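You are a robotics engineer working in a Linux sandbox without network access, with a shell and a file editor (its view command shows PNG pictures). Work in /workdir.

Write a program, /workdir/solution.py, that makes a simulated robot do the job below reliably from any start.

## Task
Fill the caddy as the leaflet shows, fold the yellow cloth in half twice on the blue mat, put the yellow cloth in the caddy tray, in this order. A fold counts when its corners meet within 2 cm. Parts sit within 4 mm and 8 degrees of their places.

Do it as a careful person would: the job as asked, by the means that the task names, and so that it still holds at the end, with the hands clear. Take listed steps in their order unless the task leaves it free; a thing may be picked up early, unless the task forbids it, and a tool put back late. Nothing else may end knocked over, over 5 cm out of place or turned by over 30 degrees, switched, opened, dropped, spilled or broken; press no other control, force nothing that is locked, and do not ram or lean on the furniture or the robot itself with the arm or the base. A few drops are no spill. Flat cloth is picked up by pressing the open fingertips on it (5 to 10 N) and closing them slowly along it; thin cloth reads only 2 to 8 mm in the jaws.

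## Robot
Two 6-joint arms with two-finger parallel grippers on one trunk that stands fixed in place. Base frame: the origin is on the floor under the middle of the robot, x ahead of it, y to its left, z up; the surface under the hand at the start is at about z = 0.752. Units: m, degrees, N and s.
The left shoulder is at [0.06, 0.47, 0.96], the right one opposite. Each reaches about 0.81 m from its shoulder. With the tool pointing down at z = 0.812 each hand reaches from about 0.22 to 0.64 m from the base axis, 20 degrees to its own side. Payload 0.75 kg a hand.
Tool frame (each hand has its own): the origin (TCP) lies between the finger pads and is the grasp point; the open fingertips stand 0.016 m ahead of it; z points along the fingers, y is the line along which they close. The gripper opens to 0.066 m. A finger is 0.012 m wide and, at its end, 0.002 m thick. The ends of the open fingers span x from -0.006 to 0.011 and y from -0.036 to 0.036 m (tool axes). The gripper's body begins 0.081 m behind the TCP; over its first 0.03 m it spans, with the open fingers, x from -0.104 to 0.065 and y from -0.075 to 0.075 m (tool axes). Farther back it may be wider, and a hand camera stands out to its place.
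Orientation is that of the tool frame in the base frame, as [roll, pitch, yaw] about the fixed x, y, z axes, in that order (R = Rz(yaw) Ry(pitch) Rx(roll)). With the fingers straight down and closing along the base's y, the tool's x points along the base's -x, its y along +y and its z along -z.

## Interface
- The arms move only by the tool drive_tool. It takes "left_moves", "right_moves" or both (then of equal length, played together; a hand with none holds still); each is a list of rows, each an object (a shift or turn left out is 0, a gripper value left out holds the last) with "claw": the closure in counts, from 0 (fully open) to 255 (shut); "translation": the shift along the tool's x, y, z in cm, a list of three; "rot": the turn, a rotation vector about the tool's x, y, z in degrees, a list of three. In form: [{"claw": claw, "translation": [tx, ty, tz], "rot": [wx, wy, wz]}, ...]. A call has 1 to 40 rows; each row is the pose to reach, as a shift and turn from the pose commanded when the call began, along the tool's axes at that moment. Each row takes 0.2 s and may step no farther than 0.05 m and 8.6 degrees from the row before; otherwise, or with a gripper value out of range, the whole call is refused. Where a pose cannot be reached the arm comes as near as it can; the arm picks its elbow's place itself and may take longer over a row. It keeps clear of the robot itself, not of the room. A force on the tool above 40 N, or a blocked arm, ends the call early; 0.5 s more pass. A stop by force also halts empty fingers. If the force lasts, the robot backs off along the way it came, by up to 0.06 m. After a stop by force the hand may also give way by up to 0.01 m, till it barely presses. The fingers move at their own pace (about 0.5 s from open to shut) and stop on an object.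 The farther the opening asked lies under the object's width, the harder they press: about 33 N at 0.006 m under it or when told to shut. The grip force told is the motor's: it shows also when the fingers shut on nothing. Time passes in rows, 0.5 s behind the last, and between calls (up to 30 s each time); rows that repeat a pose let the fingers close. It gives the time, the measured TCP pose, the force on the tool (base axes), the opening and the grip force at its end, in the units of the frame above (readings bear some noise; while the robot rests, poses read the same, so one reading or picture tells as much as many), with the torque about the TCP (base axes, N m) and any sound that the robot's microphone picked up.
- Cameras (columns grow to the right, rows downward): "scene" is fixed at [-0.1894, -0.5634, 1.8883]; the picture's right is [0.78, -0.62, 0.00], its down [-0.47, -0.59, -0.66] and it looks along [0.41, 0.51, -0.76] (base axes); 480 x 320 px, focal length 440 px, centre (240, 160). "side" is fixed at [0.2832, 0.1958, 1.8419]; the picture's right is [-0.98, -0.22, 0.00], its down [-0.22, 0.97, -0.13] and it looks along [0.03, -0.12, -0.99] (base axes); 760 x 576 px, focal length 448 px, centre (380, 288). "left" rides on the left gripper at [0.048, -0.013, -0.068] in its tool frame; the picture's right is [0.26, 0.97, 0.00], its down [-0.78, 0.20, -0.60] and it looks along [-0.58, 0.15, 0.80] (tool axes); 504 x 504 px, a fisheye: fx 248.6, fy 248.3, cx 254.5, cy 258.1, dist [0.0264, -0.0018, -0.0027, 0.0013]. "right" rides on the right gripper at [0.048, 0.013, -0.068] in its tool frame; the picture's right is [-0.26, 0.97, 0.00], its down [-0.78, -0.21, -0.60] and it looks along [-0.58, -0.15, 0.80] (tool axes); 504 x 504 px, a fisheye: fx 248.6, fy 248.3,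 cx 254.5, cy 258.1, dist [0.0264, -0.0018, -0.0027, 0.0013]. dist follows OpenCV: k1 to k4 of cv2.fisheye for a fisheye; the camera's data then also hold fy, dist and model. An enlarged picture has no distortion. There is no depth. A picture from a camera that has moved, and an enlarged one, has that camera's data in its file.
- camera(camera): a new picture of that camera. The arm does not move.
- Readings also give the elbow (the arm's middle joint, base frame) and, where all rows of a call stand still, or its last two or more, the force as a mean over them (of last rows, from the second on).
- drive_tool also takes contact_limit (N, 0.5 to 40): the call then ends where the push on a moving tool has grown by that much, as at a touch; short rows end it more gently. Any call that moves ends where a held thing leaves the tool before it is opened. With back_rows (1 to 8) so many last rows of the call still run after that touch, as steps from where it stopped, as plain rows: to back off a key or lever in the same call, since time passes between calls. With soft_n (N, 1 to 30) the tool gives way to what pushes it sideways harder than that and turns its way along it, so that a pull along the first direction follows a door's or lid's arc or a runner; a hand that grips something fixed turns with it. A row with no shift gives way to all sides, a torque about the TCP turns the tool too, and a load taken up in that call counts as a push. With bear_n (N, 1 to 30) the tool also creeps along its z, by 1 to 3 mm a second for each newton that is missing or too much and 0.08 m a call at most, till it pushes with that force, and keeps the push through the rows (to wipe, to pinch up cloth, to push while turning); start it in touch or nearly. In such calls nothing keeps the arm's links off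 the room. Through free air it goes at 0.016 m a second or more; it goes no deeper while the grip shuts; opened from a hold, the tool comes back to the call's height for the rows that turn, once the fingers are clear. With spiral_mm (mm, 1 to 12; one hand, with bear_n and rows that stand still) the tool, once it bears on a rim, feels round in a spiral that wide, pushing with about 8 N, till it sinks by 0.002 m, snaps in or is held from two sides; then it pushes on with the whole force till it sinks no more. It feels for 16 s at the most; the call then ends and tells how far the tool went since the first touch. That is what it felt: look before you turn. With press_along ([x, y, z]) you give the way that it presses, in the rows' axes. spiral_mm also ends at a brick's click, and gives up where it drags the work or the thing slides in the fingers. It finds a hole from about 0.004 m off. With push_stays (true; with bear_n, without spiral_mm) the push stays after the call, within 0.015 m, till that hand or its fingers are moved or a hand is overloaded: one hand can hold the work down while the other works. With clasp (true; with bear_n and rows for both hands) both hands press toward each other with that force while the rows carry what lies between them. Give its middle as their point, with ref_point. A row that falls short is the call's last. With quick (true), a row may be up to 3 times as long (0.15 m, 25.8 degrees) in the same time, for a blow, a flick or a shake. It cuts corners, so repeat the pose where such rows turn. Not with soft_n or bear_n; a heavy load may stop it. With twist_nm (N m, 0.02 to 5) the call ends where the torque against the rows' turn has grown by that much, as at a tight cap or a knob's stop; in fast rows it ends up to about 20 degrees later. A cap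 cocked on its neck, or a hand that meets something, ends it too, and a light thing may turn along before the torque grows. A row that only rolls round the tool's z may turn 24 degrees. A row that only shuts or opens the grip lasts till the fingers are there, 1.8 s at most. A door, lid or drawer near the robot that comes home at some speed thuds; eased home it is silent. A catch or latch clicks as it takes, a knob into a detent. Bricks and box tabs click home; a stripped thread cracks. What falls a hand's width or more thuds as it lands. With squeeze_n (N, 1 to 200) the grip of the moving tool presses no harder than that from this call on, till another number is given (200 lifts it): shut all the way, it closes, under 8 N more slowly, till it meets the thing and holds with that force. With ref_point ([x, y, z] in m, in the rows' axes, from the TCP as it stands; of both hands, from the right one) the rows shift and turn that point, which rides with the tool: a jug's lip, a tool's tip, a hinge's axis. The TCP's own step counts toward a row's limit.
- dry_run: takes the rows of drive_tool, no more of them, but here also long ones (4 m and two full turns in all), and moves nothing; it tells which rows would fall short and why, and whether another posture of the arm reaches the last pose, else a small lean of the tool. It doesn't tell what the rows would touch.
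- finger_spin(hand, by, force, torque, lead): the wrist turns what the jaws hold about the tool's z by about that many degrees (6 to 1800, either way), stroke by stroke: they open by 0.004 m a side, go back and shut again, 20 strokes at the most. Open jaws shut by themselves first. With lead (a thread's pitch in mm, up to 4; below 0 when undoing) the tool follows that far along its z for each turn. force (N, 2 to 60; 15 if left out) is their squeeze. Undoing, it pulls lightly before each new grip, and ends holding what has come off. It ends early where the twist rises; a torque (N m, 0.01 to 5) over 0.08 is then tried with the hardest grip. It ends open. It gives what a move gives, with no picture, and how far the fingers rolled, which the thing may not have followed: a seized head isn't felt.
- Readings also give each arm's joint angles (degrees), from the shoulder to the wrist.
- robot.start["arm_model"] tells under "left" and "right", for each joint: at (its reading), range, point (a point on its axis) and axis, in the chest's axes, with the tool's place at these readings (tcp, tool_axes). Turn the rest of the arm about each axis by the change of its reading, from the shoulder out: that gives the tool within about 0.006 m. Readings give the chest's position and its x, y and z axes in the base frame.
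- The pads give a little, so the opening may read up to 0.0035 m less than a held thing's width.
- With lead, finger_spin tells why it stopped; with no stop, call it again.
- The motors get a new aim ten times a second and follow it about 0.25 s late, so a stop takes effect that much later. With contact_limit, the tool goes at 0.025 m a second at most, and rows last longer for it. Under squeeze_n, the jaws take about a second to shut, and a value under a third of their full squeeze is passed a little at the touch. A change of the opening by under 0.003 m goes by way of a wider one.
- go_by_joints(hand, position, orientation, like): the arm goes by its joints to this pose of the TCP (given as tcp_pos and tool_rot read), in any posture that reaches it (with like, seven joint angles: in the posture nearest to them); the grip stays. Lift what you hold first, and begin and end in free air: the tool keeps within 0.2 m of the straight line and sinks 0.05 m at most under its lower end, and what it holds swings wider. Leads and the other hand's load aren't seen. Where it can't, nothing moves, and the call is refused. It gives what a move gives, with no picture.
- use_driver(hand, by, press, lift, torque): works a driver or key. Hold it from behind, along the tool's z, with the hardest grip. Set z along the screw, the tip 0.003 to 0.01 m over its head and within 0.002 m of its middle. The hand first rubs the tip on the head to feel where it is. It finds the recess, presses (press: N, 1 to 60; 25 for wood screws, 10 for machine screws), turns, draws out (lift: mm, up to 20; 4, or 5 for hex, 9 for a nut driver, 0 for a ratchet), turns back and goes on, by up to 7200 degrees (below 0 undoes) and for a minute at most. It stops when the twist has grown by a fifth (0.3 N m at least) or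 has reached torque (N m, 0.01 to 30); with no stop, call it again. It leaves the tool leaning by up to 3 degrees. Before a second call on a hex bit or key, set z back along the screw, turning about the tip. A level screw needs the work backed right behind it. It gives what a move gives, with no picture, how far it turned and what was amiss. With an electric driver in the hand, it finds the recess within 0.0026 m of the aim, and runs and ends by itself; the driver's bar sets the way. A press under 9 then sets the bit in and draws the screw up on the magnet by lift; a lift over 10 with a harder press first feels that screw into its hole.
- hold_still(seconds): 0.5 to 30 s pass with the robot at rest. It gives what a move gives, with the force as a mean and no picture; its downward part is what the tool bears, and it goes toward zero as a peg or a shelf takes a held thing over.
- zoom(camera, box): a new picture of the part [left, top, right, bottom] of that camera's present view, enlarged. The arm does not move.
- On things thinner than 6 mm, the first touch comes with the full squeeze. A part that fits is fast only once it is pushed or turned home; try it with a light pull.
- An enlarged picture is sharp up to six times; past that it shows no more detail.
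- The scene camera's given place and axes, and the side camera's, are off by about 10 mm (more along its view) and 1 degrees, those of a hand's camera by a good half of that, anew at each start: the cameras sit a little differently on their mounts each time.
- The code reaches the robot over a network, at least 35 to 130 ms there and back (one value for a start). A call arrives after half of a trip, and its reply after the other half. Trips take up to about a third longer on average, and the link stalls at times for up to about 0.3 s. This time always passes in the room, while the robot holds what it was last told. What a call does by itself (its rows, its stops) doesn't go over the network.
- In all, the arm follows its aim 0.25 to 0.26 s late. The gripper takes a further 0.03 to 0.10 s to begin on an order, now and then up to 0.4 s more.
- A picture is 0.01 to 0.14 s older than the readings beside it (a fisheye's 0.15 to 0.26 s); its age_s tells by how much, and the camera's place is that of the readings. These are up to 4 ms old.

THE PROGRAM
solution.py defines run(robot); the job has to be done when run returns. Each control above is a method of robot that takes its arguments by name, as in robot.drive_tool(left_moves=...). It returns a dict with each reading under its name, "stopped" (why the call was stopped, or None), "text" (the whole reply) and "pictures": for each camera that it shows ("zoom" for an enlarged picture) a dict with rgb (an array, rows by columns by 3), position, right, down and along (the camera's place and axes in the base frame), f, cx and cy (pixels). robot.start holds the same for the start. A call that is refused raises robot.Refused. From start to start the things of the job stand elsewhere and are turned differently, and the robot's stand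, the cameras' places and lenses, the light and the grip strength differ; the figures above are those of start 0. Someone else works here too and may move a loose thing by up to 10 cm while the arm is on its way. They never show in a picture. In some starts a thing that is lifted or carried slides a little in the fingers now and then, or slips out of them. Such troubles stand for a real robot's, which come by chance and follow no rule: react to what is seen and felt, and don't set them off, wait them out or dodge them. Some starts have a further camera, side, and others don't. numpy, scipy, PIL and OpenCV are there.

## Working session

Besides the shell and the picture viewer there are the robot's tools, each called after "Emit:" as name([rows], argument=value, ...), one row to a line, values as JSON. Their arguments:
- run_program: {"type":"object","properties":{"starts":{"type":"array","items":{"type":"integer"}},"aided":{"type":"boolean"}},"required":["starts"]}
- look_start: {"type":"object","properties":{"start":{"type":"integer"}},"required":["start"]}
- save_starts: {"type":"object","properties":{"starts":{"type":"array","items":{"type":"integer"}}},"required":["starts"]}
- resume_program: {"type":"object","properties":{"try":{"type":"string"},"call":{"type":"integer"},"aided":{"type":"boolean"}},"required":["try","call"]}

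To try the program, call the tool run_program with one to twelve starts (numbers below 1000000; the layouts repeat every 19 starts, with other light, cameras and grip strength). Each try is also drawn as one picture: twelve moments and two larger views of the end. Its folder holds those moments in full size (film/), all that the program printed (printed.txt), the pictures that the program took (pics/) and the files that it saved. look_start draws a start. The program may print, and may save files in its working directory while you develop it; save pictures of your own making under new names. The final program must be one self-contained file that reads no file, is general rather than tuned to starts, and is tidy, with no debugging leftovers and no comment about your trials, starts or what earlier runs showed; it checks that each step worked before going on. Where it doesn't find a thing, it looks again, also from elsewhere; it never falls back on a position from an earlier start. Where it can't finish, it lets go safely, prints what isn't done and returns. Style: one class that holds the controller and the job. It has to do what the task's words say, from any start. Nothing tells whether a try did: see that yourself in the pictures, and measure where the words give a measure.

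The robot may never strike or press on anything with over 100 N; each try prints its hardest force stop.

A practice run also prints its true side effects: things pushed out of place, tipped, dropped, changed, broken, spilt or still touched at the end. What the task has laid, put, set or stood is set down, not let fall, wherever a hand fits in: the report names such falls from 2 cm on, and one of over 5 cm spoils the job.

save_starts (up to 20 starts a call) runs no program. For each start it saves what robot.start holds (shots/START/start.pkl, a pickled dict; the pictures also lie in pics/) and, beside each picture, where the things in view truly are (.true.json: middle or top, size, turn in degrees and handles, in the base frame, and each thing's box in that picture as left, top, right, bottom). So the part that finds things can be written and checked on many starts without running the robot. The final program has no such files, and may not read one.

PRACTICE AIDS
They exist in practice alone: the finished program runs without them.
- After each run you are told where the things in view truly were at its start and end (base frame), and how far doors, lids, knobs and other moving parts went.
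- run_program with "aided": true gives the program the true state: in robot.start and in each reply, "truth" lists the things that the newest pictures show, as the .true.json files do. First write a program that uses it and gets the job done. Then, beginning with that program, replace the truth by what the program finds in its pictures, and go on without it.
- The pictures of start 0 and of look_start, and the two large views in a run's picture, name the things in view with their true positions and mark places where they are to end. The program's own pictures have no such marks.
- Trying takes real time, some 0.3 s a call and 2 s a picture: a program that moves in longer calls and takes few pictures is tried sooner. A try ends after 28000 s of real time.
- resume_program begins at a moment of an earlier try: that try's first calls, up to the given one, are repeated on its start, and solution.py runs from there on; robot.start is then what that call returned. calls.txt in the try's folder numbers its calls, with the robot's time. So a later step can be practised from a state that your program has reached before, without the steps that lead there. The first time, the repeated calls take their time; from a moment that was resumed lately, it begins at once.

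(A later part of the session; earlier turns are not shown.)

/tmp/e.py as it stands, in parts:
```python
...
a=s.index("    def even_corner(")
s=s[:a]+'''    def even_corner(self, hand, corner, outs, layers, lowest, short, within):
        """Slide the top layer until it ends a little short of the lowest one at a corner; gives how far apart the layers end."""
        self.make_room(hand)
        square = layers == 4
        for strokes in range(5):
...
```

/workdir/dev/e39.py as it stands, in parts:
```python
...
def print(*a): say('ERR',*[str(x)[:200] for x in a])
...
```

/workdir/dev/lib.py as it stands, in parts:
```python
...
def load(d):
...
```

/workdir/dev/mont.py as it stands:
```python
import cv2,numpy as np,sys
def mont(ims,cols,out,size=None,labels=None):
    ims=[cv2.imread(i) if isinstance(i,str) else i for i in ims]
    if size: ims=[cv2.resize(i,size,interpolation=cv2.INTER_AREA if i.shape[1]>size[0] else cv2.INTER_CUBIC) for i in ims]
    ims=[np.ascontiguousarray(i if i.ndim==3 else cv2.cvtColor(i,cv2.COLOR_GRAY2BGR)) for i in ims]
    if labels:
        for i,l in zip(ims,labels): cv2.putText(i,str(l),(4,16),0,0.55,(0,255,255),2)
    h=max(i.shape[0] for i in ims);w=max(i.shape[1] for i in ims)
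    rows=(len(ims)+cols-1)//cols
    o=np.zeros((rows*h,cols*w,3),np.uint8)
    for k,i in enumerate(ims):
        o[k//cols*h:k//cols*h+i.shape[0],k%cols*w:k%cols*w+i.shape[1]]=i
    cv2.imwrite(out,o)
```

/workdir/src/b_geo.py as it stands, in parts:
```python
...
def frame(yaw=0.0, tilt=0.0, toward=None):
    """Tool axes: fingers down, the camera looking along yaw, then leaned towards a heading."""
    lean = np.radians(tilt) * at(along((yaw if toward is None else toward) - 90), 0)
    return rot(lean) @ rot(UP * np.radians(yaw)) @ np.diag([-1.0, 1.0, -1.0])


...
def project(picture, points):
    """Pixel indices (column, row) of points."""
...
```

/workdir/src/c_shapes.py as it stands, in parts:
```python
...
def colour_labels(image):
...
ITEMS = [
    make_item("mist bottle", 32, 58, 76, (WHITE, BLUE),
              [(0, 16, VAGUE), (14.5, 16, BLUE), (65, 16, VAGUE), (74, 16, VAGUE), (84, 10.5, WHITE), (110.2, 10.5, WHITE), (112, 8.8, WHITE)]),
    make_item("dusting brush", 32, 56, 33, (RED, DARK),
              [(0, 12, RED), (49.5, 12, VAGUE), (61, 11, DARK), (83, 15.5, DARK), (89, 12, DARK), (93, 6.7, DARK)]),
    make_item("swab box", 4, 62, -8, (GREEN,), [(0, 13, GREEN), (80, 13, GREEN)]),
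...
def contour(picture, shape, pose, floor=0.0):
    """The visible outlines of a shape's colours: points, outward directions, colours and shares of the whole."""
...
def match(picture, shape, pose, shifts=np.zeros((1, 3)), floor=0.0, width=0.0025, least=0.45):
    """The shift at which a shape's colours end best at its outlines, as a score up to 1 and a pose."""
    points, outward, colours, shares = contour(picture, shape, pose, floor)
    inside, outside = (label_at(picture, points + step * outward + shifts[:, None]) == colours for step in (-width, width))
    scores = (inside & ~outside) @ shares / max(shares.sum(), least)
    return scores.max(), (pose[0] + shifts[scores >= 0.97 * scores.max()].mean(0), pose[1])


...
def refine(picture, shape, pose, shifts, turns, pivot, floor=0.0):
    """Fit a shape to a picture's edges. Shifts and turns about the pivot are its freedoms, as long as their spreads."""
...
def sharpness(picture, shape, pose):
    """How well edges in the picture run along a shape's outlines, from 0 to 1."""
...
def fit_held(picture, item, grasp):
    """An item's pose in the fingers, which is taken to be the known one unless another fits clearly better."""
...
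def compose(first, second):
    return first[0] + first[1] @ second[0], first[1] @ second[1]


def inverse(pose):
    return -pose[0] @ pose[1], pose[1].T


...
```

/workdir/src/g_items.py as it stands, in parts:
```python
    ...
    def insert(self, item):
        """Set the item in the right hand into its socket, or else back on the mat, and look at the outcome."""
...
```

View /workdir/v/w2.png

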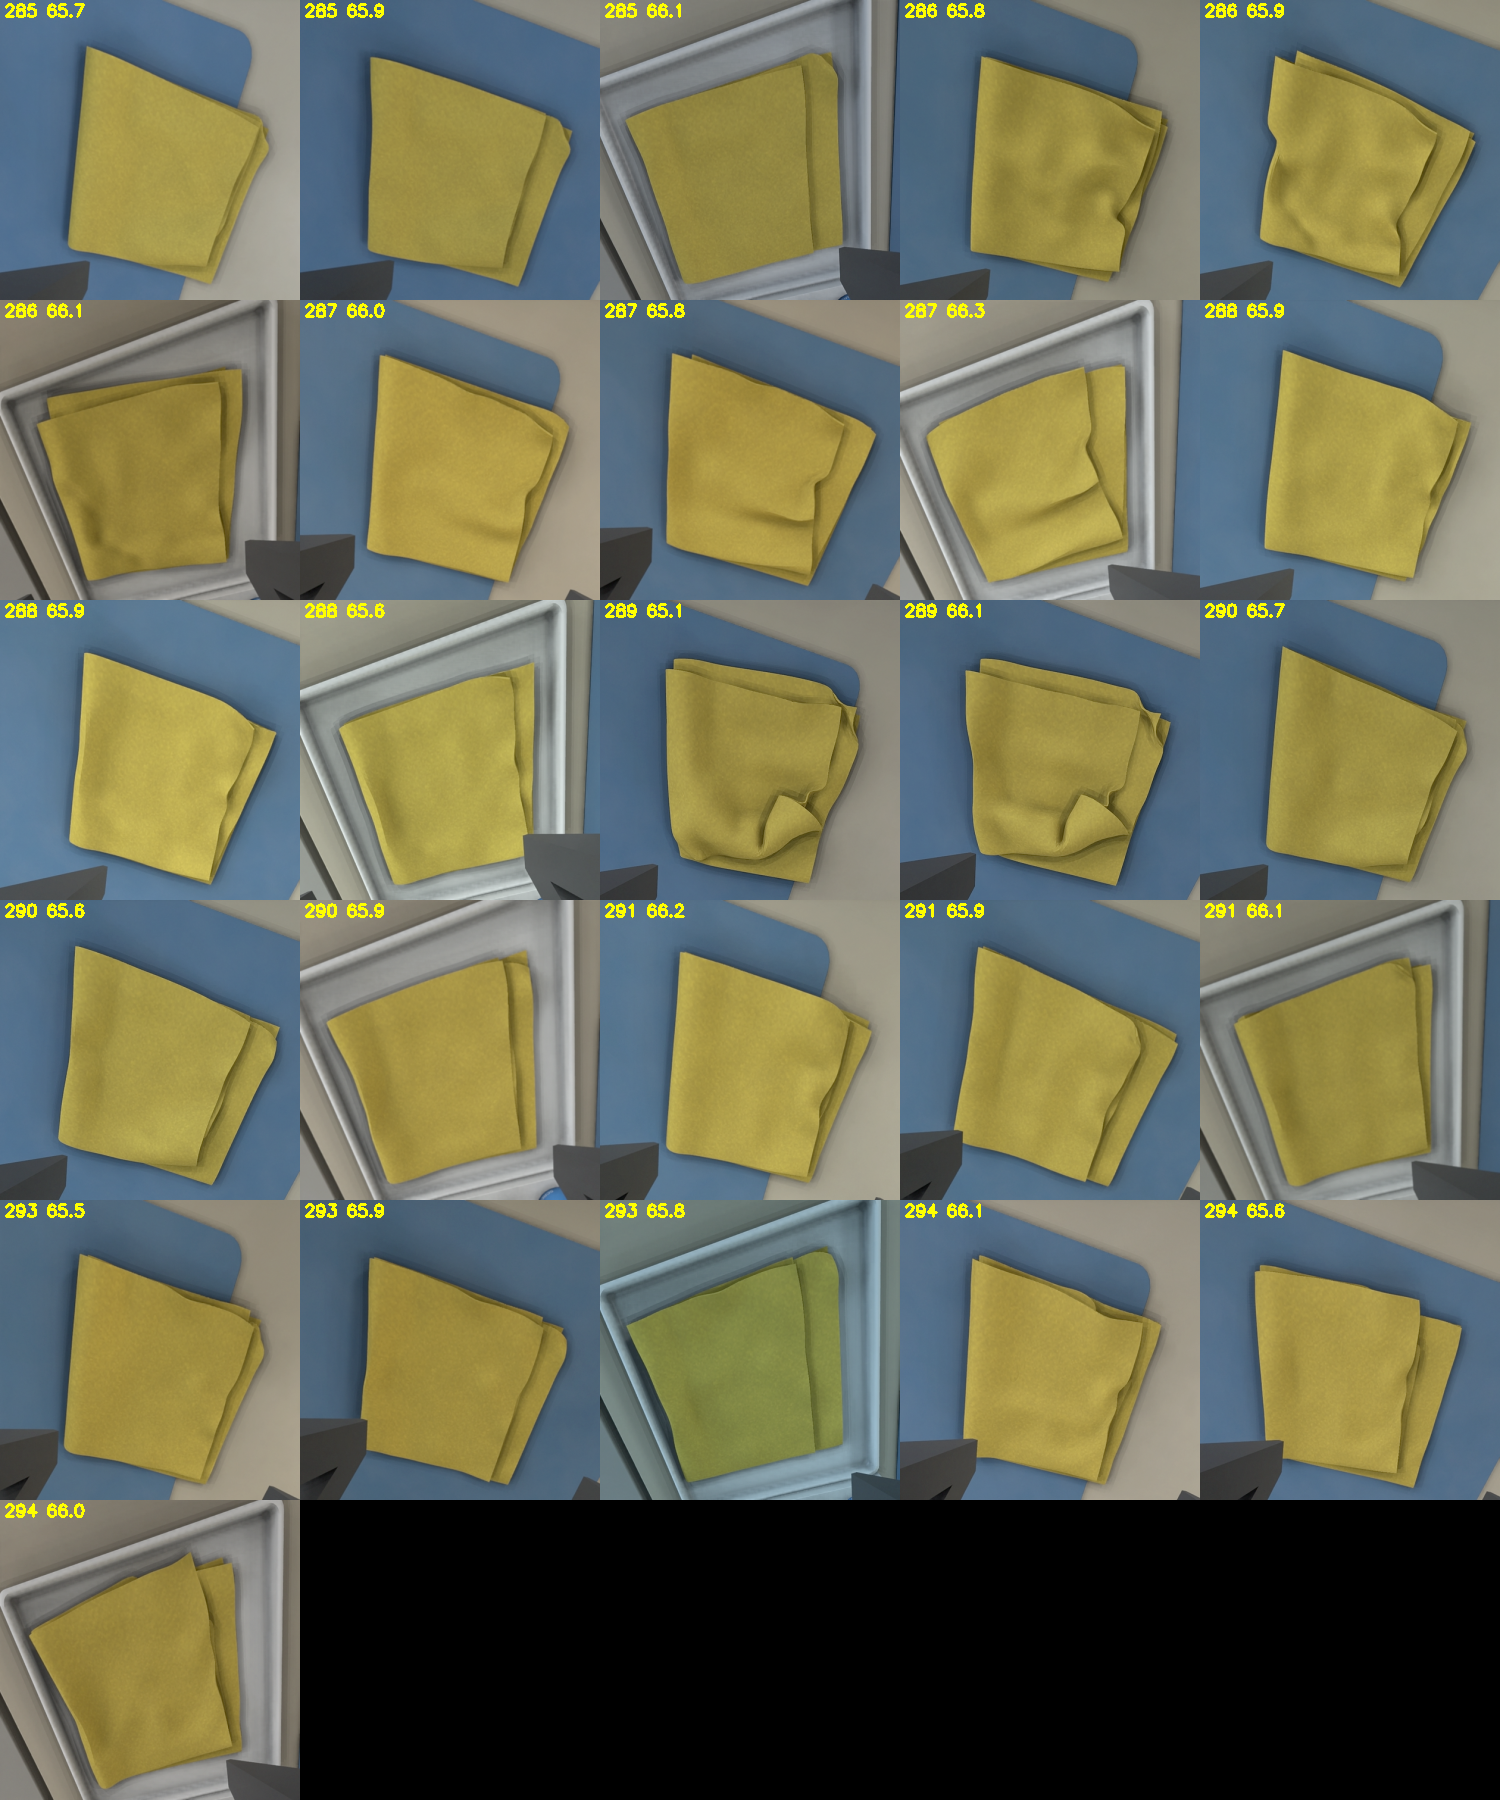

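View /workdir/v/b.png

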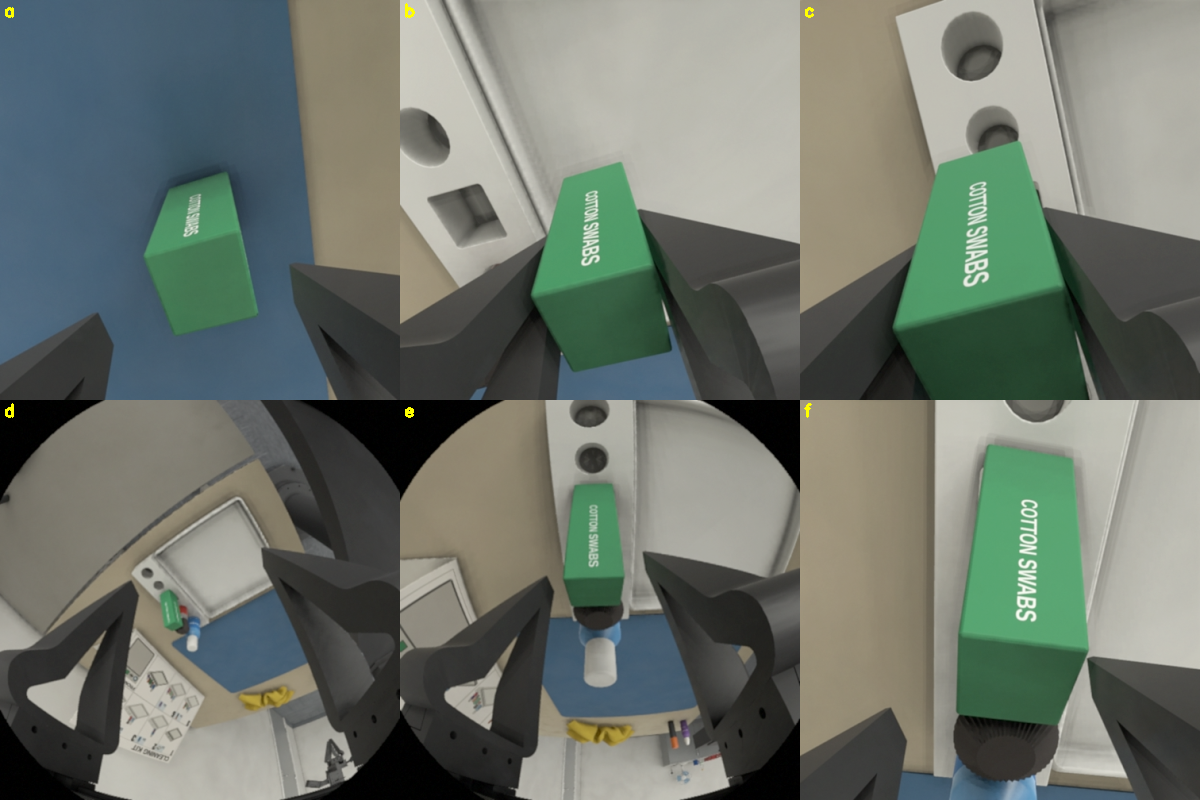

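```bash
cd /workdir && cat dev/lib.py | head -40; cat > /tmp/h.py <<'E'
import sys;sys.path.insert(0,'/workdir/dev')
from lib import *
L=pickle.load(open('runs/049_start295/log.pkl','rb'));p=dict(L['pics'][28]);arm=L['arm']['right']
p['image']=cv2.GaussianBlur(p['rgb'].astype(np.float32),(0,0),0.8)*arm.gain;p['labels']=colour_labels(p['image'])
item=ITEMS[2];print(p['tool'][0],p['tool'][1].round(2),p['gap'])
ims=[]
def draw(pose,t):
    im=p['rgb'][...,::-1].copy()
    for u in project(p,contour(p,item,pose)[0]): cv2.circle(im,tuple(int(x) for x in u),2,(0,0,255),-1)
    ims.append(im);print(t,round(sharpness(p,item,pose),2),round(match(p,item,pose,width=0.0015)[0],2),compose(inverse(p['tool']),pose)[0].round(4))
for tilt in (0,3,6):
  g=(np.array([-0.0022,0,0.0588]),inverse((np.zeros(3),frame(0,tilt)))[1]);s,G=fit_held(p,item,g);print(tilt,s,G[0],np.degrees(G[1][:2,2]))
g=(np.array([-0.0022,0,0.0588]),inverse((np.zeros(3),frame(0,0)))[1]);pose=compose(p['tool'],g);draw(pose,'prior');pivot,tool=p['tool']
draw(refine(p,item,pose,tool.T*[[0.002],[0.0005],[0.003]],tool.T*[[0.005],[0.015],[0.01]],pivot),'ref')
draw(compose(p['tool'],fit_held(p,item,g)[1]),'best')
draw(refine(p,item,pose,tool.T*[[0.003],[0.002],[0.003]],tool.T*[[0.03],[0.05],[0.05]],pivot),'loose')
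mont(ims,4,'v/a.png',size=(400,400),labels=list('abcd'))
E
python3 /tmp/h.py; grep -h "check_grasp" runs/04[5-9]_*/out.txt | awk '{for(i=1;i<=NF;i++) if($i=="sc" && $(i+1)<0.8) print}' | cut -c1-150 | head -40; grep -h "check_grasp" runs/04[5-9]_*/out.txt | wc -l
```

```text
import sys,glob,pickle,os
sys.path.insert(0,'/workdir/dev')
from mont import mont
exec(''.join(open(f).read() for f in sorted(glob.glob('/workdir/src/*.py'))))
np.set_printoptions(precision=2,suppress=True,linewidth=200)
def last(s): return sorted(glob.glob(f'/workdir/runs/*_start{s}'))[-1]
def load(d):
    if isinstance(d,int): d=last(d)
    L=pickle.load(open(d+'/log.pkl','rb'))
    for p in L['pics']: p['image']=cv2.GaussianBlur(p['rgb'].astype(np.float32),(0,0),0.8)
    for h,k in(('right',2),('left',4)):
        if not hasattr(L['arm'][h],'gain'): p=L['pics'][k];L['arm'][h].gain=MAT_COLOUR/np.median(p['image'][mat_mask(p['image'])],0)
    for p in L['pics']:
        if p['camera'] in HANDS: p['image']*=L['arm'][p['camera']].gain;p['labels']=colour_labels(p['image'])
    j=CaddyJob.__new__(CaddyJob);j.arm=L['arm'];j.to_mat=L['to_mat'];j.pics=L['pics'];j.truth=L['truth']
    return j
def bgr(p,g=0.8): return np.ascontiguousarray((255*(p['rgb'][...,::-1]/255.)**g).astype('uint8'))

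NAMES=['screen mist bottle','dusting brush','swab box','lens pen','dropper bottle']
def draw(p,shape,pose,im=None,k=1,col=(0,255,255),floor=0):
    if im is None: im=cv2.resize(bgr(p),None,fx=k,fy=k,interpolation=cv2.INTER_CUBIC)
    for u in project(p,contour(p,shape,pose,floor)[0]): cv2.circle(im,tuple(np.rint(((u+.5)*k-.5)*8).astype(int)),8,col,-1,cv2.LINE_AA,3)
    return im
PAL=np.array([[128,128,128],[255,100,0],[255,255,255],[0,0,255],[0,0,0],[0,200,0],[0,140,255],[200,0,160]],np.uint8)
[-0.01 -0.32  0.85] [[-0. -1. -0.]
 [-1.  0.  0.]
 [-0.  0. -1.]] 0.0246
0 0.6530413508904105 [-0.   -0.    0.05] [-3.15  0.12]
3 0.6314686357035191 [-0.   -0.    0.06] [-2.02  0.28]
6 0.7204867996929647 [0.   0.   0.06] [-4.61 -0.01]
prior 0.23 0.91 [-0.    0.    0.06]
ref 0.37 0.63 [-0.   -0.    0.06]
best 0.52 0.45 [-0.   -0.    0.05]
loose 0.86 1.0 [-0.   -0.    0.06]
 160.2 check_grasp right dusting brush -> sc 0.79 gap 22.7 foot [-1.8  0.  54.8] tilt [ 0.5 -0.1] err [ 0.6  2.6 -0.5] T1 p23
 338.4 check_grasp right lens pen -> sc 0.77 gap 19.4 foot [-31.7   0.2  70. ] tilt [24.2  0. ] err [ -7.    8.6 -12.7] T43 p43
 146.9 check_grasp right dusting brush -> sc 0.71 gap 22.6 foot [ 1.5  0.2 53.8] tilt [ 0.6 -0.3] err [0.2 0.1 2.8] T2 p20
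 306.1 check_grasp right lens pen -> sc 0.48 gap 18.5 foot [-0.  -0.7 66. ] tilt [0.4 0.2] err [0.3 2.1 0.6] T1 p38
 309.0 check_grasp right lens pen -> sc 0.69 gap 18.8 foot [ 1.3 -0.8 65.9] tilt [-0.3  0.3] err [0.2 1.5 0.5] T1 p39
 158.3 check_grasp right dusting brush -> sc 0.76 gap 22.4 foot [-1.  -0.  52.5] tilt [ 0.2 -0.2] err [0.6 2.1 0.5] T1 p21
  74.9 check_grasp right mist bottle -> sc 0.37 gap 20.1 foot [-33.2  -0.2  86.3] tilt [23.3 -0. ] err [-3.  -3.   6.1] T21 p13
  81.9 check_grasp right mist bottle -> sc 0.73 gap 20.1 foot [-37.6   0.4  91.2] tilt [22.6  0. ] err [1.7 1.  1.9] T4 p14
 159.0 check_grasp right dusting brush -> sc 0.73 gap 22.8 foot [-2.5 -0.6 55.3] tilt [0.6 0.3] err [ 0.8  2.9 -2.3] T3 p21
  73.3 check_grasp right mist bottle -> sc 0.79 gap 30.5 foot [-36.9  -0.6  77.1] tilt [29.  -0.1] err [ 0.7  0.1 -0.8] T33 p12
 188.5 check_grasp right dusting brush -> sc 0.74 gap 22.2 foot [ 2.8 -0.2 59.8] tilt [ 0.4 -0.2] err [-0.1  1.5  0.5] T2 p26
 130.1 check_grasp right dusting brush -> sc 0.70 gap 22.7 foot [-3.8 -0.5 54.3] tilt [ 4.3 -0. ] err [0.9 1.3 0.7] T2 p18
 133.3 check_grasp right dusting brush -> sc 0.77 gap 22.7 foot [-2.5 -0.2 52.9] tilt [ 3.8 -0. ] err [0.2 0.7 2.6] T4 p19
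 200.9 check_grasp right swab box -> sc 0.79 gap 24.1 foot [-3.1 -0.9 59.9] tilt [-0.1  0.3] err [ 0.1  2.5 -1.9] T2 p26
 273.0 check_grasp right lens pen -> sc 0.76 gap 18.5 foot [-5.4 -1.7 69.4] tilt [-0.1  0.4] err [ 2.2  4.7 -6.6] T2 p34
 172.7 check_grasp right dusting brush -> sc 0.78 gap 22.6 foot [ 0.3  0.2 55.4] tilt [ 0.1 -0.2] err [ 1.   2.7 -0. ] T1 p21
 282.1 check_grasp right lens pen -> sc 0.74 gap 19.3 foot [ 4.1 -0.6 67.1] tilt [-4.6  0.2] err [ 0.7  0.5 -0.4] T2 p36
 152.0 check_grasp right dusting brush -> sc 0.74 gap 22.8 foot [ 2.   0.1 55.2] tilt [-0.2 -0.3] err [-0.1  1.4 -0.1] T1 p22
 143.6 check_grasp right dusting brush -> sc 0.77 gap 22.5 foot [-0.9  0.3 50.6] tilt [ 1.1 -0.3] err [-0.1  0.7  2.1] T1 p20
 207.9 check_grasp right swab box -> sc 0.74 gap 24.6 foot [-1.3 -0.7 61.8] tilt [-0.   0.2] err [-0.5  2.  -2.3] T2 p28
 163.4 check_grasp right dusting brush -> sc 0.68 gap 22.4 foot [-4.2  0.1 51.8] tilt [ 2.4 -0.1] err [0.2 1.  1.5] T2 p21
 166.4 check_grasp right dusting brush -> sc 0.76 gap 22.4 foot [-2.7  0.8 50.7] tilt [ 1.7 -0.4] err [-0.6  0.6  2.8] T3 p22
 173.2 check_grasp right dusting brush -> sc 0.71 gap 22.7 foot [-3.1 -0.3 52.3] tilt [4.  0.2] err [-0.   1.3  2.2] T2 p22
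 176.3 check_grasp right dusting brush -> sc 0.79 gap 22.7 foot [-1.6  0.  52.2] tilt [2.8 0.1] err [-0.5  0.9  2.8] T4 p23
 162.4 check_grasp right dusting brush -> sc 0.71 gap 22.5 foot [-1.8  0.2 54.8] tilt [ 0.4 -0.2] err [-0.1  1.4 -1.3] T1 p22
 232.1 check_grasp right swab box -> sc 0.74 gap 24.9 foot [ 1.6  0.7 65.5] tilt [-0.  -0.4] err [ 0.2  1.2 -1.4] T3 p30
 370.3 check_grasp right dropper bottle -> sc 0.66 gap 21.7 foot [ 0.2  0.5 53.1] tilt [ 1.3 -0.4] err [-0.5 -0.2  1.2] T1 p46
 156.6 check_grasp right dusting brush -> sc 0.65 gap 22.9 foot [-1.1 -0.2 56. ] tilt [0.8 0.2] err [ 0.2  2.6 -1. ] T2 p20
 159.7 check_grasp right dusting brush -> sc 0.79 gap 22.9 foot [-1.  -0.8 55.7] tilt [0.9 0.6] err [ 1.   3.1 -1.4] T2 p21
 144.9 check_grasp right dusting brush -> sc 0.79 gap 22.9 foot [-2.  -0.5 53.5] tilt [ 3.3 -0.1] err [0.8 2.4 1.7] T3 p20
 149.1 check_grasp right dusting brush -> sc 0.75 gap 22.6 foot [-1.3 -0.1 55.7] tilt [ 0.4 -0.2] err [-0.2  1.8 -1.1] T1 p21
 152.4 check_grasp right dusting brush -> sc 0.79 gap 22.4 foot [-1.6 -0.6 54.9] tilt [ 1.4 -0. ] err [ 2.   1.5 -0.3] T2 p21
 155.6 check_grasp right dusting brush -> sc 0.79 gap 22.5 foot [-1.4 -0.4 55. ] tilt [ 1.2 -0.2] err [ 1.2  2.1 -0.7] T2 p22
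 149.5 check_grasp right dusting brush -> sc 0.79 gap 22.4 foot [ 0.5 -0.2 56.2] tilt [0.2 0.1] err [0.1 1.3 0.7] T1 p23
 139.3 check_grasp right dusting brush -> sc 0.77 gap 22.5 foot [-0.4 -0.5 53. ] tilt [ 1.9 -0.1] err [0.1 0.8 0.7] T2 p20
 141.8 check_grasp right dusting brush -> sc 0.78 gap 22.5 foot [ 0.8  0.1 51.9] tilt [ 1.4 -0.4] err [-0.8  0.2  1.9] T3 p21
 322.2 check_grasp left dropper bottle -> sc 0.69 gap 21.8 foot [-0.8  1.  61.5] tilt [ 0.4 -0.2] err [ 3.1 -2.1 -4.7] T3 p42
 146.8 check_grasp right dusting brush -> sc 0.77 gap 22.4 foot [-1.7  0.1 52.8] tilt [ 0.5 -0.3] err [-1.9  1.3 -0.1] T1 p20
 143.5 check_grasp right dusting brush -> sc 0.75 gap 22.7 foot [ 2.8  0.2 55.1] tilt [ 0.4 -0.2] err [-0.1  0.8  1.8] T1 p21
 276.5 check_grasp right lens pen -> sc 0.72 gap 19.0 foot [ 0.6 -1.  66.9] tilt [0.1 0.4] err [ 1.1  2.  -1.3] T2 p38
943
```

View /workdir/v/a.png

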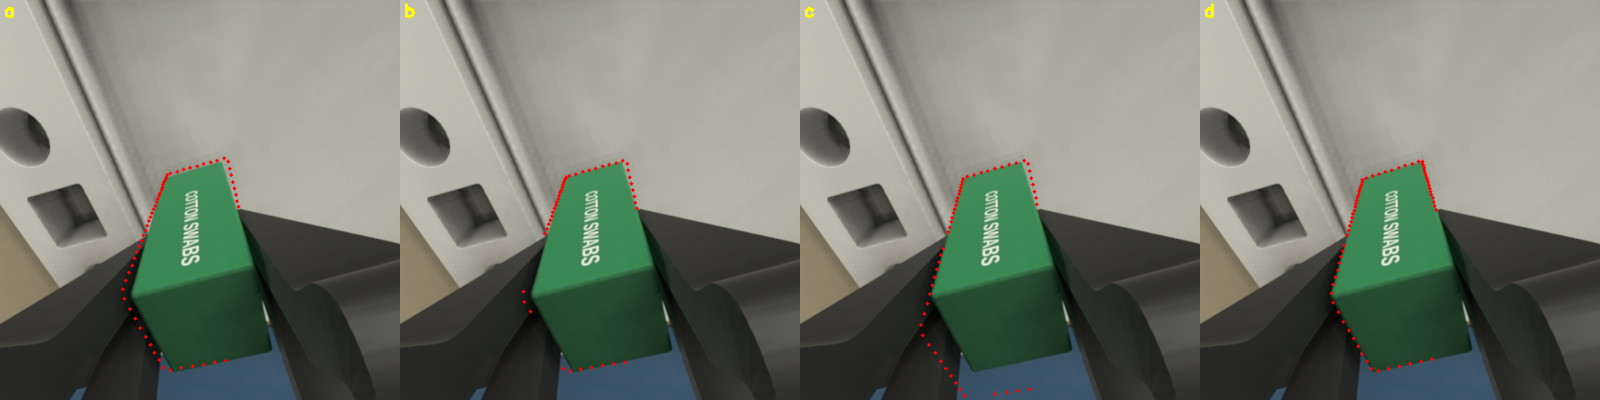

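```bash
cd /workdir && cat dev/d5.py; python3 dev/d5.py 049 286 287 288 291 285; for s in 285 286 287 288 290 291 293 284 292; do echo == $s;  awk '/VARIANT/{f=1} f' runs/049_start$s/out.txt | grep "scoop\|fold_once ->\|hanging\|ERR\|fetch" | awk '{print} /fold_once -> \(True/{exit}' | sed "s/'tilt', [0-9]*, //; s/'slip', //" | cut -c1-125 | tail -$([ $s = 284 -o $s = 292 ] && echo 30 || echo 6); done
```

```text
from lib import *
import re
ims=[];lab=[]
for d in sorted(glob.glob(f'runs/{int(sys.argv[1]):03d}_*')):
    if len(sys.argv)>2 and d[-3:] not in sys.argv[2:]: continue
    T=open(d+'/out.txt').read();M=list(re.finditer(r'shots raw -> 0 p(\d+)',T))
    if not M: continue
    j=load(d)
    for m in M:
        p=j.pics[int(m[1])];C=p['corners'];c=C[0,:2];g=np.linspace(0.045,-0.065,330);X,Y=np.meshgrid(-g,g,indexing='ij');P=np.dstack([c[0]+X[::-1]*1,c[1]+Y,np.full(X.shape,C[0,2]+0.006)])
        uv=project(p,P).astype(np.float32);im=cv2.remap(bgr(p,0.7),uv[...,0],uv[...,1],cv2.INTER_LINEAR)
        f=lambda q:(int((0.045-(q[1]-c[1]))*3000),int((0.065-(q[0]-c[0]))*3000))
        for k,q in enumerate(C): cv2.putText(im,str(k+1),(f(q)[0]-4,f(q)[1]+4),0,0.45,(0,0,255),1)
        for name,col in(('outer',(255,0,0)),('top',(0,160,0))):
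            if name in p: cv2.circle(im,f(p[name]),4,col,1)
        ims.append(im);lab.append('%s %s'%(d[-3:],(C[0,:2]*1000).round().astype(int)))
mont(ims,6,'v/a.png',size=(260,260),labels=lab)
== 285
 418.6 scoop left -> (True, [-115.0, 197.0], -40, 0.002, 11.8, [2], (0.024,)) p3
 436.3 scoop right -> (True, [-142.0, -25.0], 51, 0.0023, 12.9, [2], (0.024,)) p4
 455.3 fold_once -> (False, [([-10, 249], 108), ([-76, -26], 80)], 'held', [167, 117], [3.8, 1.0]) p6
 477.0 scoop left -> (True, [-9.0, 251.0], -61, 0.002, 19.1, [1], (0.024,)) p8
 489.9 scoop right -> (True, [-76.0, -28.0], 32, 0.0018, 16.8, [2], (0.024,)) p9
 514.1 fold_once -> (True, [([-136, 213], 101), ([-151, -76], 104)], 'held', [104, 98], [0.3, 0.3]) p11
== 286
 453.1 scoop left -> (True, [-176.0, 120.0], -21, 0.0021, 5.4, [5], (0.028,)) p4
 471.1 scoop right -> (True, [-147.0, 3.0], 64, 0.0026, 14.1, [2], (0.024,)) p5
 491.9 fold_once -> (False, [([-130, 150], 107), ([-124, -139], 91)], 'held', [103, 95], [10.2, 0.5]) p7
 515.4 scoop left -> (True, [-130.0, 151.0], -47, 0.002, 14.6, [4], (0.024,)) p9
 528.6 scoop right -> (True, [-122.0, -137.0], 48, 0.0019, 18.4, [5], (0.024,)) p10
 554.6 fold_once -> (True, [([-133, 220], 97), ([-142, -62], 107)], 'held', [105, 94], [0.5, 0.3]) p12
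== 287
 615.7 scoop left -> (True, [-159.0, 134.0], -31, 0.0023, 12.4, [5], (0.024,)) p20
 634.6 scoop right -> (True, [-141.0, -51.0], 75, 0.0026, 11.1, [2], (0.024,)) p22
 654.5 fold_once -> (False, [([-134, 218], 100), ([-138, -66], 107)], 'held', [138, 54], [6.1, 0.2]) p24
 678.1 scoop left -> (True, [-130.0, 219.0], -51, 0.0019, 8.6, [-1], (0.024,)) p26
 693.0 scoop right -> (True, [-137.0, -66.0], 45, 0.0018, 6.7, [2], (0.024,)) p27
 718.2 fold_once -> (True, [([-145, 197], 133), ([-147, -90], 111)], 'held', [104, 108], [0.1, 0.9]) p29
== 288
 438.4 scoop left -> (True, [-184.0, 136.0], -8, 0.0027, 9.4, [2], (0.028,)) p5
 457.2 scoop right -> (True, [-148.0, -16.0], 44, 0.0022, 33.3, [1], (0.024,)) p6
 477.1 fold_once -> (False, [([-126, 171], 107), ([-115, -118], 95)], 'held', [78, 125], [8.0, 0.4]) p8
 500.6 scoop left -> (True, [-125.0, 172.0], -47, 0.0018, 21.0, [6], (0.024,)) p10
 516.3 scoop right -> (True, [-115.0, -118.0], 51, 0.0016, 25.5, [4], (0.024,)) p11
 542.9 fold_once -> (True, [([-137, 216], 95), ([-134, -64], 119)], 'held', [104, 94], [0.5, 0.5]) p13
== 290
 437.9 scoop left -> (True, [-140.0, 212.0], -42, 0.0021, 31.0, [-4], (0.024,)) p3
 452.6 scoop right -> (True, [-141.0, -30.0], 59, 0.0016, 22.3, [4], (0.024,)) p4
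 472.6 fold_once -> (False, [([-34, 244], 104), ([-100, -35], 94)], 'held', [174, 105], [2.6, 0.4]) p6
 494.6 scoop left -> (True, [-34.0, 247.0], -59, 0.002, 7.5, [-1], (0.024,)) p8
 507.5 scoop right -> (True, [-100.0, -36.0], 35, 0.0016, 16.6, [4], (0.024,)) p9
 532.2 fold_once -> (True, [([-141, 212], 100), ([-155, -75], 119)], 'held', [102, 94], [0.4, 0.5]) p11
== 291
 422.5 scoop left -> (True, [-168.0, 190.0], -30, 0.0019, 32.5, [0], (0.024,)) p4
 437.2 scoop right -> (True, [-150.0, 1.0], 40, 0.0021, 4.8, [3], (0.024,)) p5
 456.3 fold_once -> (False, [([-136, 192], 105), ([-138, -97], 97)], 'held', [69, 138], [5.9, 0.3]) p7
 478.8 scoop left -> (True, [-135.0, 194.0], -49, 0.0017, 32.7, [2], (0.024,)) p9
 492.8 scoop right -> (True, [-139.0, -98.0], 48, 0.0018, 15.4, [4], (0.024,)) p10
 516.6 fold_once -> (True, [([-132, 226], 111), ([-152, -54], 116)], 'held', [102, 92], [0.5, 0.3]) p12
== 293
 451.9 scoop left -> (True, [-104.0, 199.0], -42, 0.0016, 23.8, [1], (0.024,)) p4
 467.9 scoop right -> (True, [-136.0, -14.0], 42, 0.0019, 15.9, [2], (0.024,)) p5
 487.4 fold_once -> (False, [([-31, 254], 104), ([-114, -24], 97)], 'held', [167, 126], [4.3, 0.4]) p7
 509.4 scoop left -> (True, [-31.0, 254.0], -63, 0.0015, 19.8, [1], (0.024,)) p9
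 523.7 scoop right -> (True, [-114.0, -22.0], 31, 0.0019, 19.1, [4], (0.024,)) p10
 548.4 fold_once -> (True, [([-134, 215], 99), ([-146, -69], 119)], 'held', [105, 95], [0.4, 0.5]) p12
== 284
 400.6 scoop left -> (True, [11.0, 293.0], 50, 0.0034, 7.7, [1], (0.024,)) p1
 431.0 scoop left -> (True, [-98.0, 134.0], -36, 0.0018, 6.4, [4], (0.024,)) p3
 447.4 scoop right -> (True, [-115.0, -32.0], 28, 0.002, 9.5, [5], (0.024,)) p4
 467.2 fold_once -> (False, [([12, 199], 104), ([20, -126], 144)], 'held', [174, 132], [7.3, 2.5]) p6
 489.4 scoop left -> (True, [-43.0, 117.0], -29, 0.0024, 9.6, [2], (0.024,)) p8
 505.3 scoop right -> (True, [-55.0, -74.0], 48, 0.0023, 8.4, [1], (0.024,)) p9
 525.7 fold_once -> (False, [([-54, 192], 102), ([-49, -92], 67)], 'held', [121, 130], [5.8, 1.4]) p11
 547.2 scoop left -> (True, [-55.0, 193.0], -51, 0.0018, 21.2, [0], (0.024,)) p13
 555.7 hanging_length -> 358 p14
 576.4 scoop right -> (True, [-40.0, -150.0], 72, 0.0019, 14.0, [4], (0.024,)) p16
 615.9 scoop left -> (True, [-95.0, 54.0], -4, 0.0017, 6.2, [4], (0.024,)) p18
 645.0 scoop left -> (True, [-155.0, 131.0], -30, 0.0019, 21.2, [3], (0.024,)) p21
 660.5 scoop right -> (True, [-104.0, -61.0], 52, 0.0015, 21.4, [1], (0.024,)) p22
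 680.4 fold_once -> (False, [([-64, 116], 119), ([-84, -105], 117)], 'held', [127, 127], [5.4, 3.8]) p24
 703.9 scoop left -> (True, [-132.0, 100.0], -33, 0.0021, 21.0, [3], (0.024,)) p26
 719.0 scoop right -> (True, [-104.0, -71.0], 54, 0.003, 21.1, [-3], (0.024,)) p27
 737.4 fold_once -> (False, [([-134, 108], 93), ([-96, -142], 132)], 'held', [99, 114], [6.9, 2.0]) p29
 758.6 scoop left -> (True, [-53.0, -167.0], 83, 0.0026, 10.9, [2], (0.024,)) p31
 765.4 hanging_length -> 386 p32
 787.7 scoop right -> (True, [-106.0, -47.0], 5, 0.0016, 20.9, [7], (0.024,)) p34
== 292
 376.5 scoop left -> (True, [-7.0, 302.0], 28, 0.0025, 6.2, [1], (0.024,)) p1
 400.4 scoop left -> (True, [81.0, 186.0], -151, 0.0017, 15.8, [6], (0.024,)) p3
 408.5 hanging_length -> 400 p4
 430.1 scoop right -> (True, [-213.0, -35.0], 18, 0.0025, 15.7, [1], (0.024,)) p6
 474.8 scoop left -> (True, [-101.0, 40.0], 3, 0.0021, 20.8, [6], (0.024,)) p8
 502.8 scoop left -> (True, [-103.0, 220.0], -62, 0.0023, 15.3, [1], (0.024,)) p11
 517.8 scoop right -> (True, [-152.0, -10.0], 23, 0.0022, 32.9, [3], (0.024,)) p12
 542.5 fold_once -> (False, [([-13, 137], 33), ([-125, -117], 84)], 'held', [97, 129], [3.1, 2.6]) p14
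 564.9 scoop left -> (True, [4.0, 193.0], -71, 0.0021, 7.5, [4], (0.024,)) p16
 577.9 scoop right -> (False, [-122.0, -117.0], 41, 0.0001, 0.1, [6], (0.024,)) p17
 588.7 scoop right -> (False, [-120.0, -114.0], 41, 0.0, 25.8, [1], (0.028,)) p18
 598.2 scoop right -> (True, [-120.0, -112.0], 36, 0.002, 33.3, [2], (0.032,)) p19
 620.2 fold_once -> (False, [([4, 159], 98), ([-10, -33], 59)], 'held', [56, 82], [2.8, 5.7]) p21
 641.1 scoop left -> (True, [70.0, 139.0], -179, 0.0031, 32.9, [0], (0.024,)) p23
 649.2 hanging_length -> 250 p24
 678.7 scoop left -> (True, [-123.0, 139.0], 6, 0.0021, 6.2, [6], (0.024,)) p26
 691.8 scoop right -> (True, [-126.0, -128.0], 56, 0.0022, 11.2, [2], (0.024,)) p27
 713.4 fold_once -> (False, [([9, 145], 85), ([7, -70], 146)], 'held', [54, 79], [1.9, 4.3]) p29
 735.5 scoop left -> (True, [-18.0, 180.0], -29, 0.0022, 24.2, [4], (0.024,)) p31
 749.0 scoop right -> (True, [17.0, -99.0], 49, 0.0027, 4.1, [-2], (0.024,)) p32
 771.0 fold_once -> (False, [([26, 243], 130), ([15, -52], 88)], 'held', [146, 94], [1.4, 0.8]) p34
```

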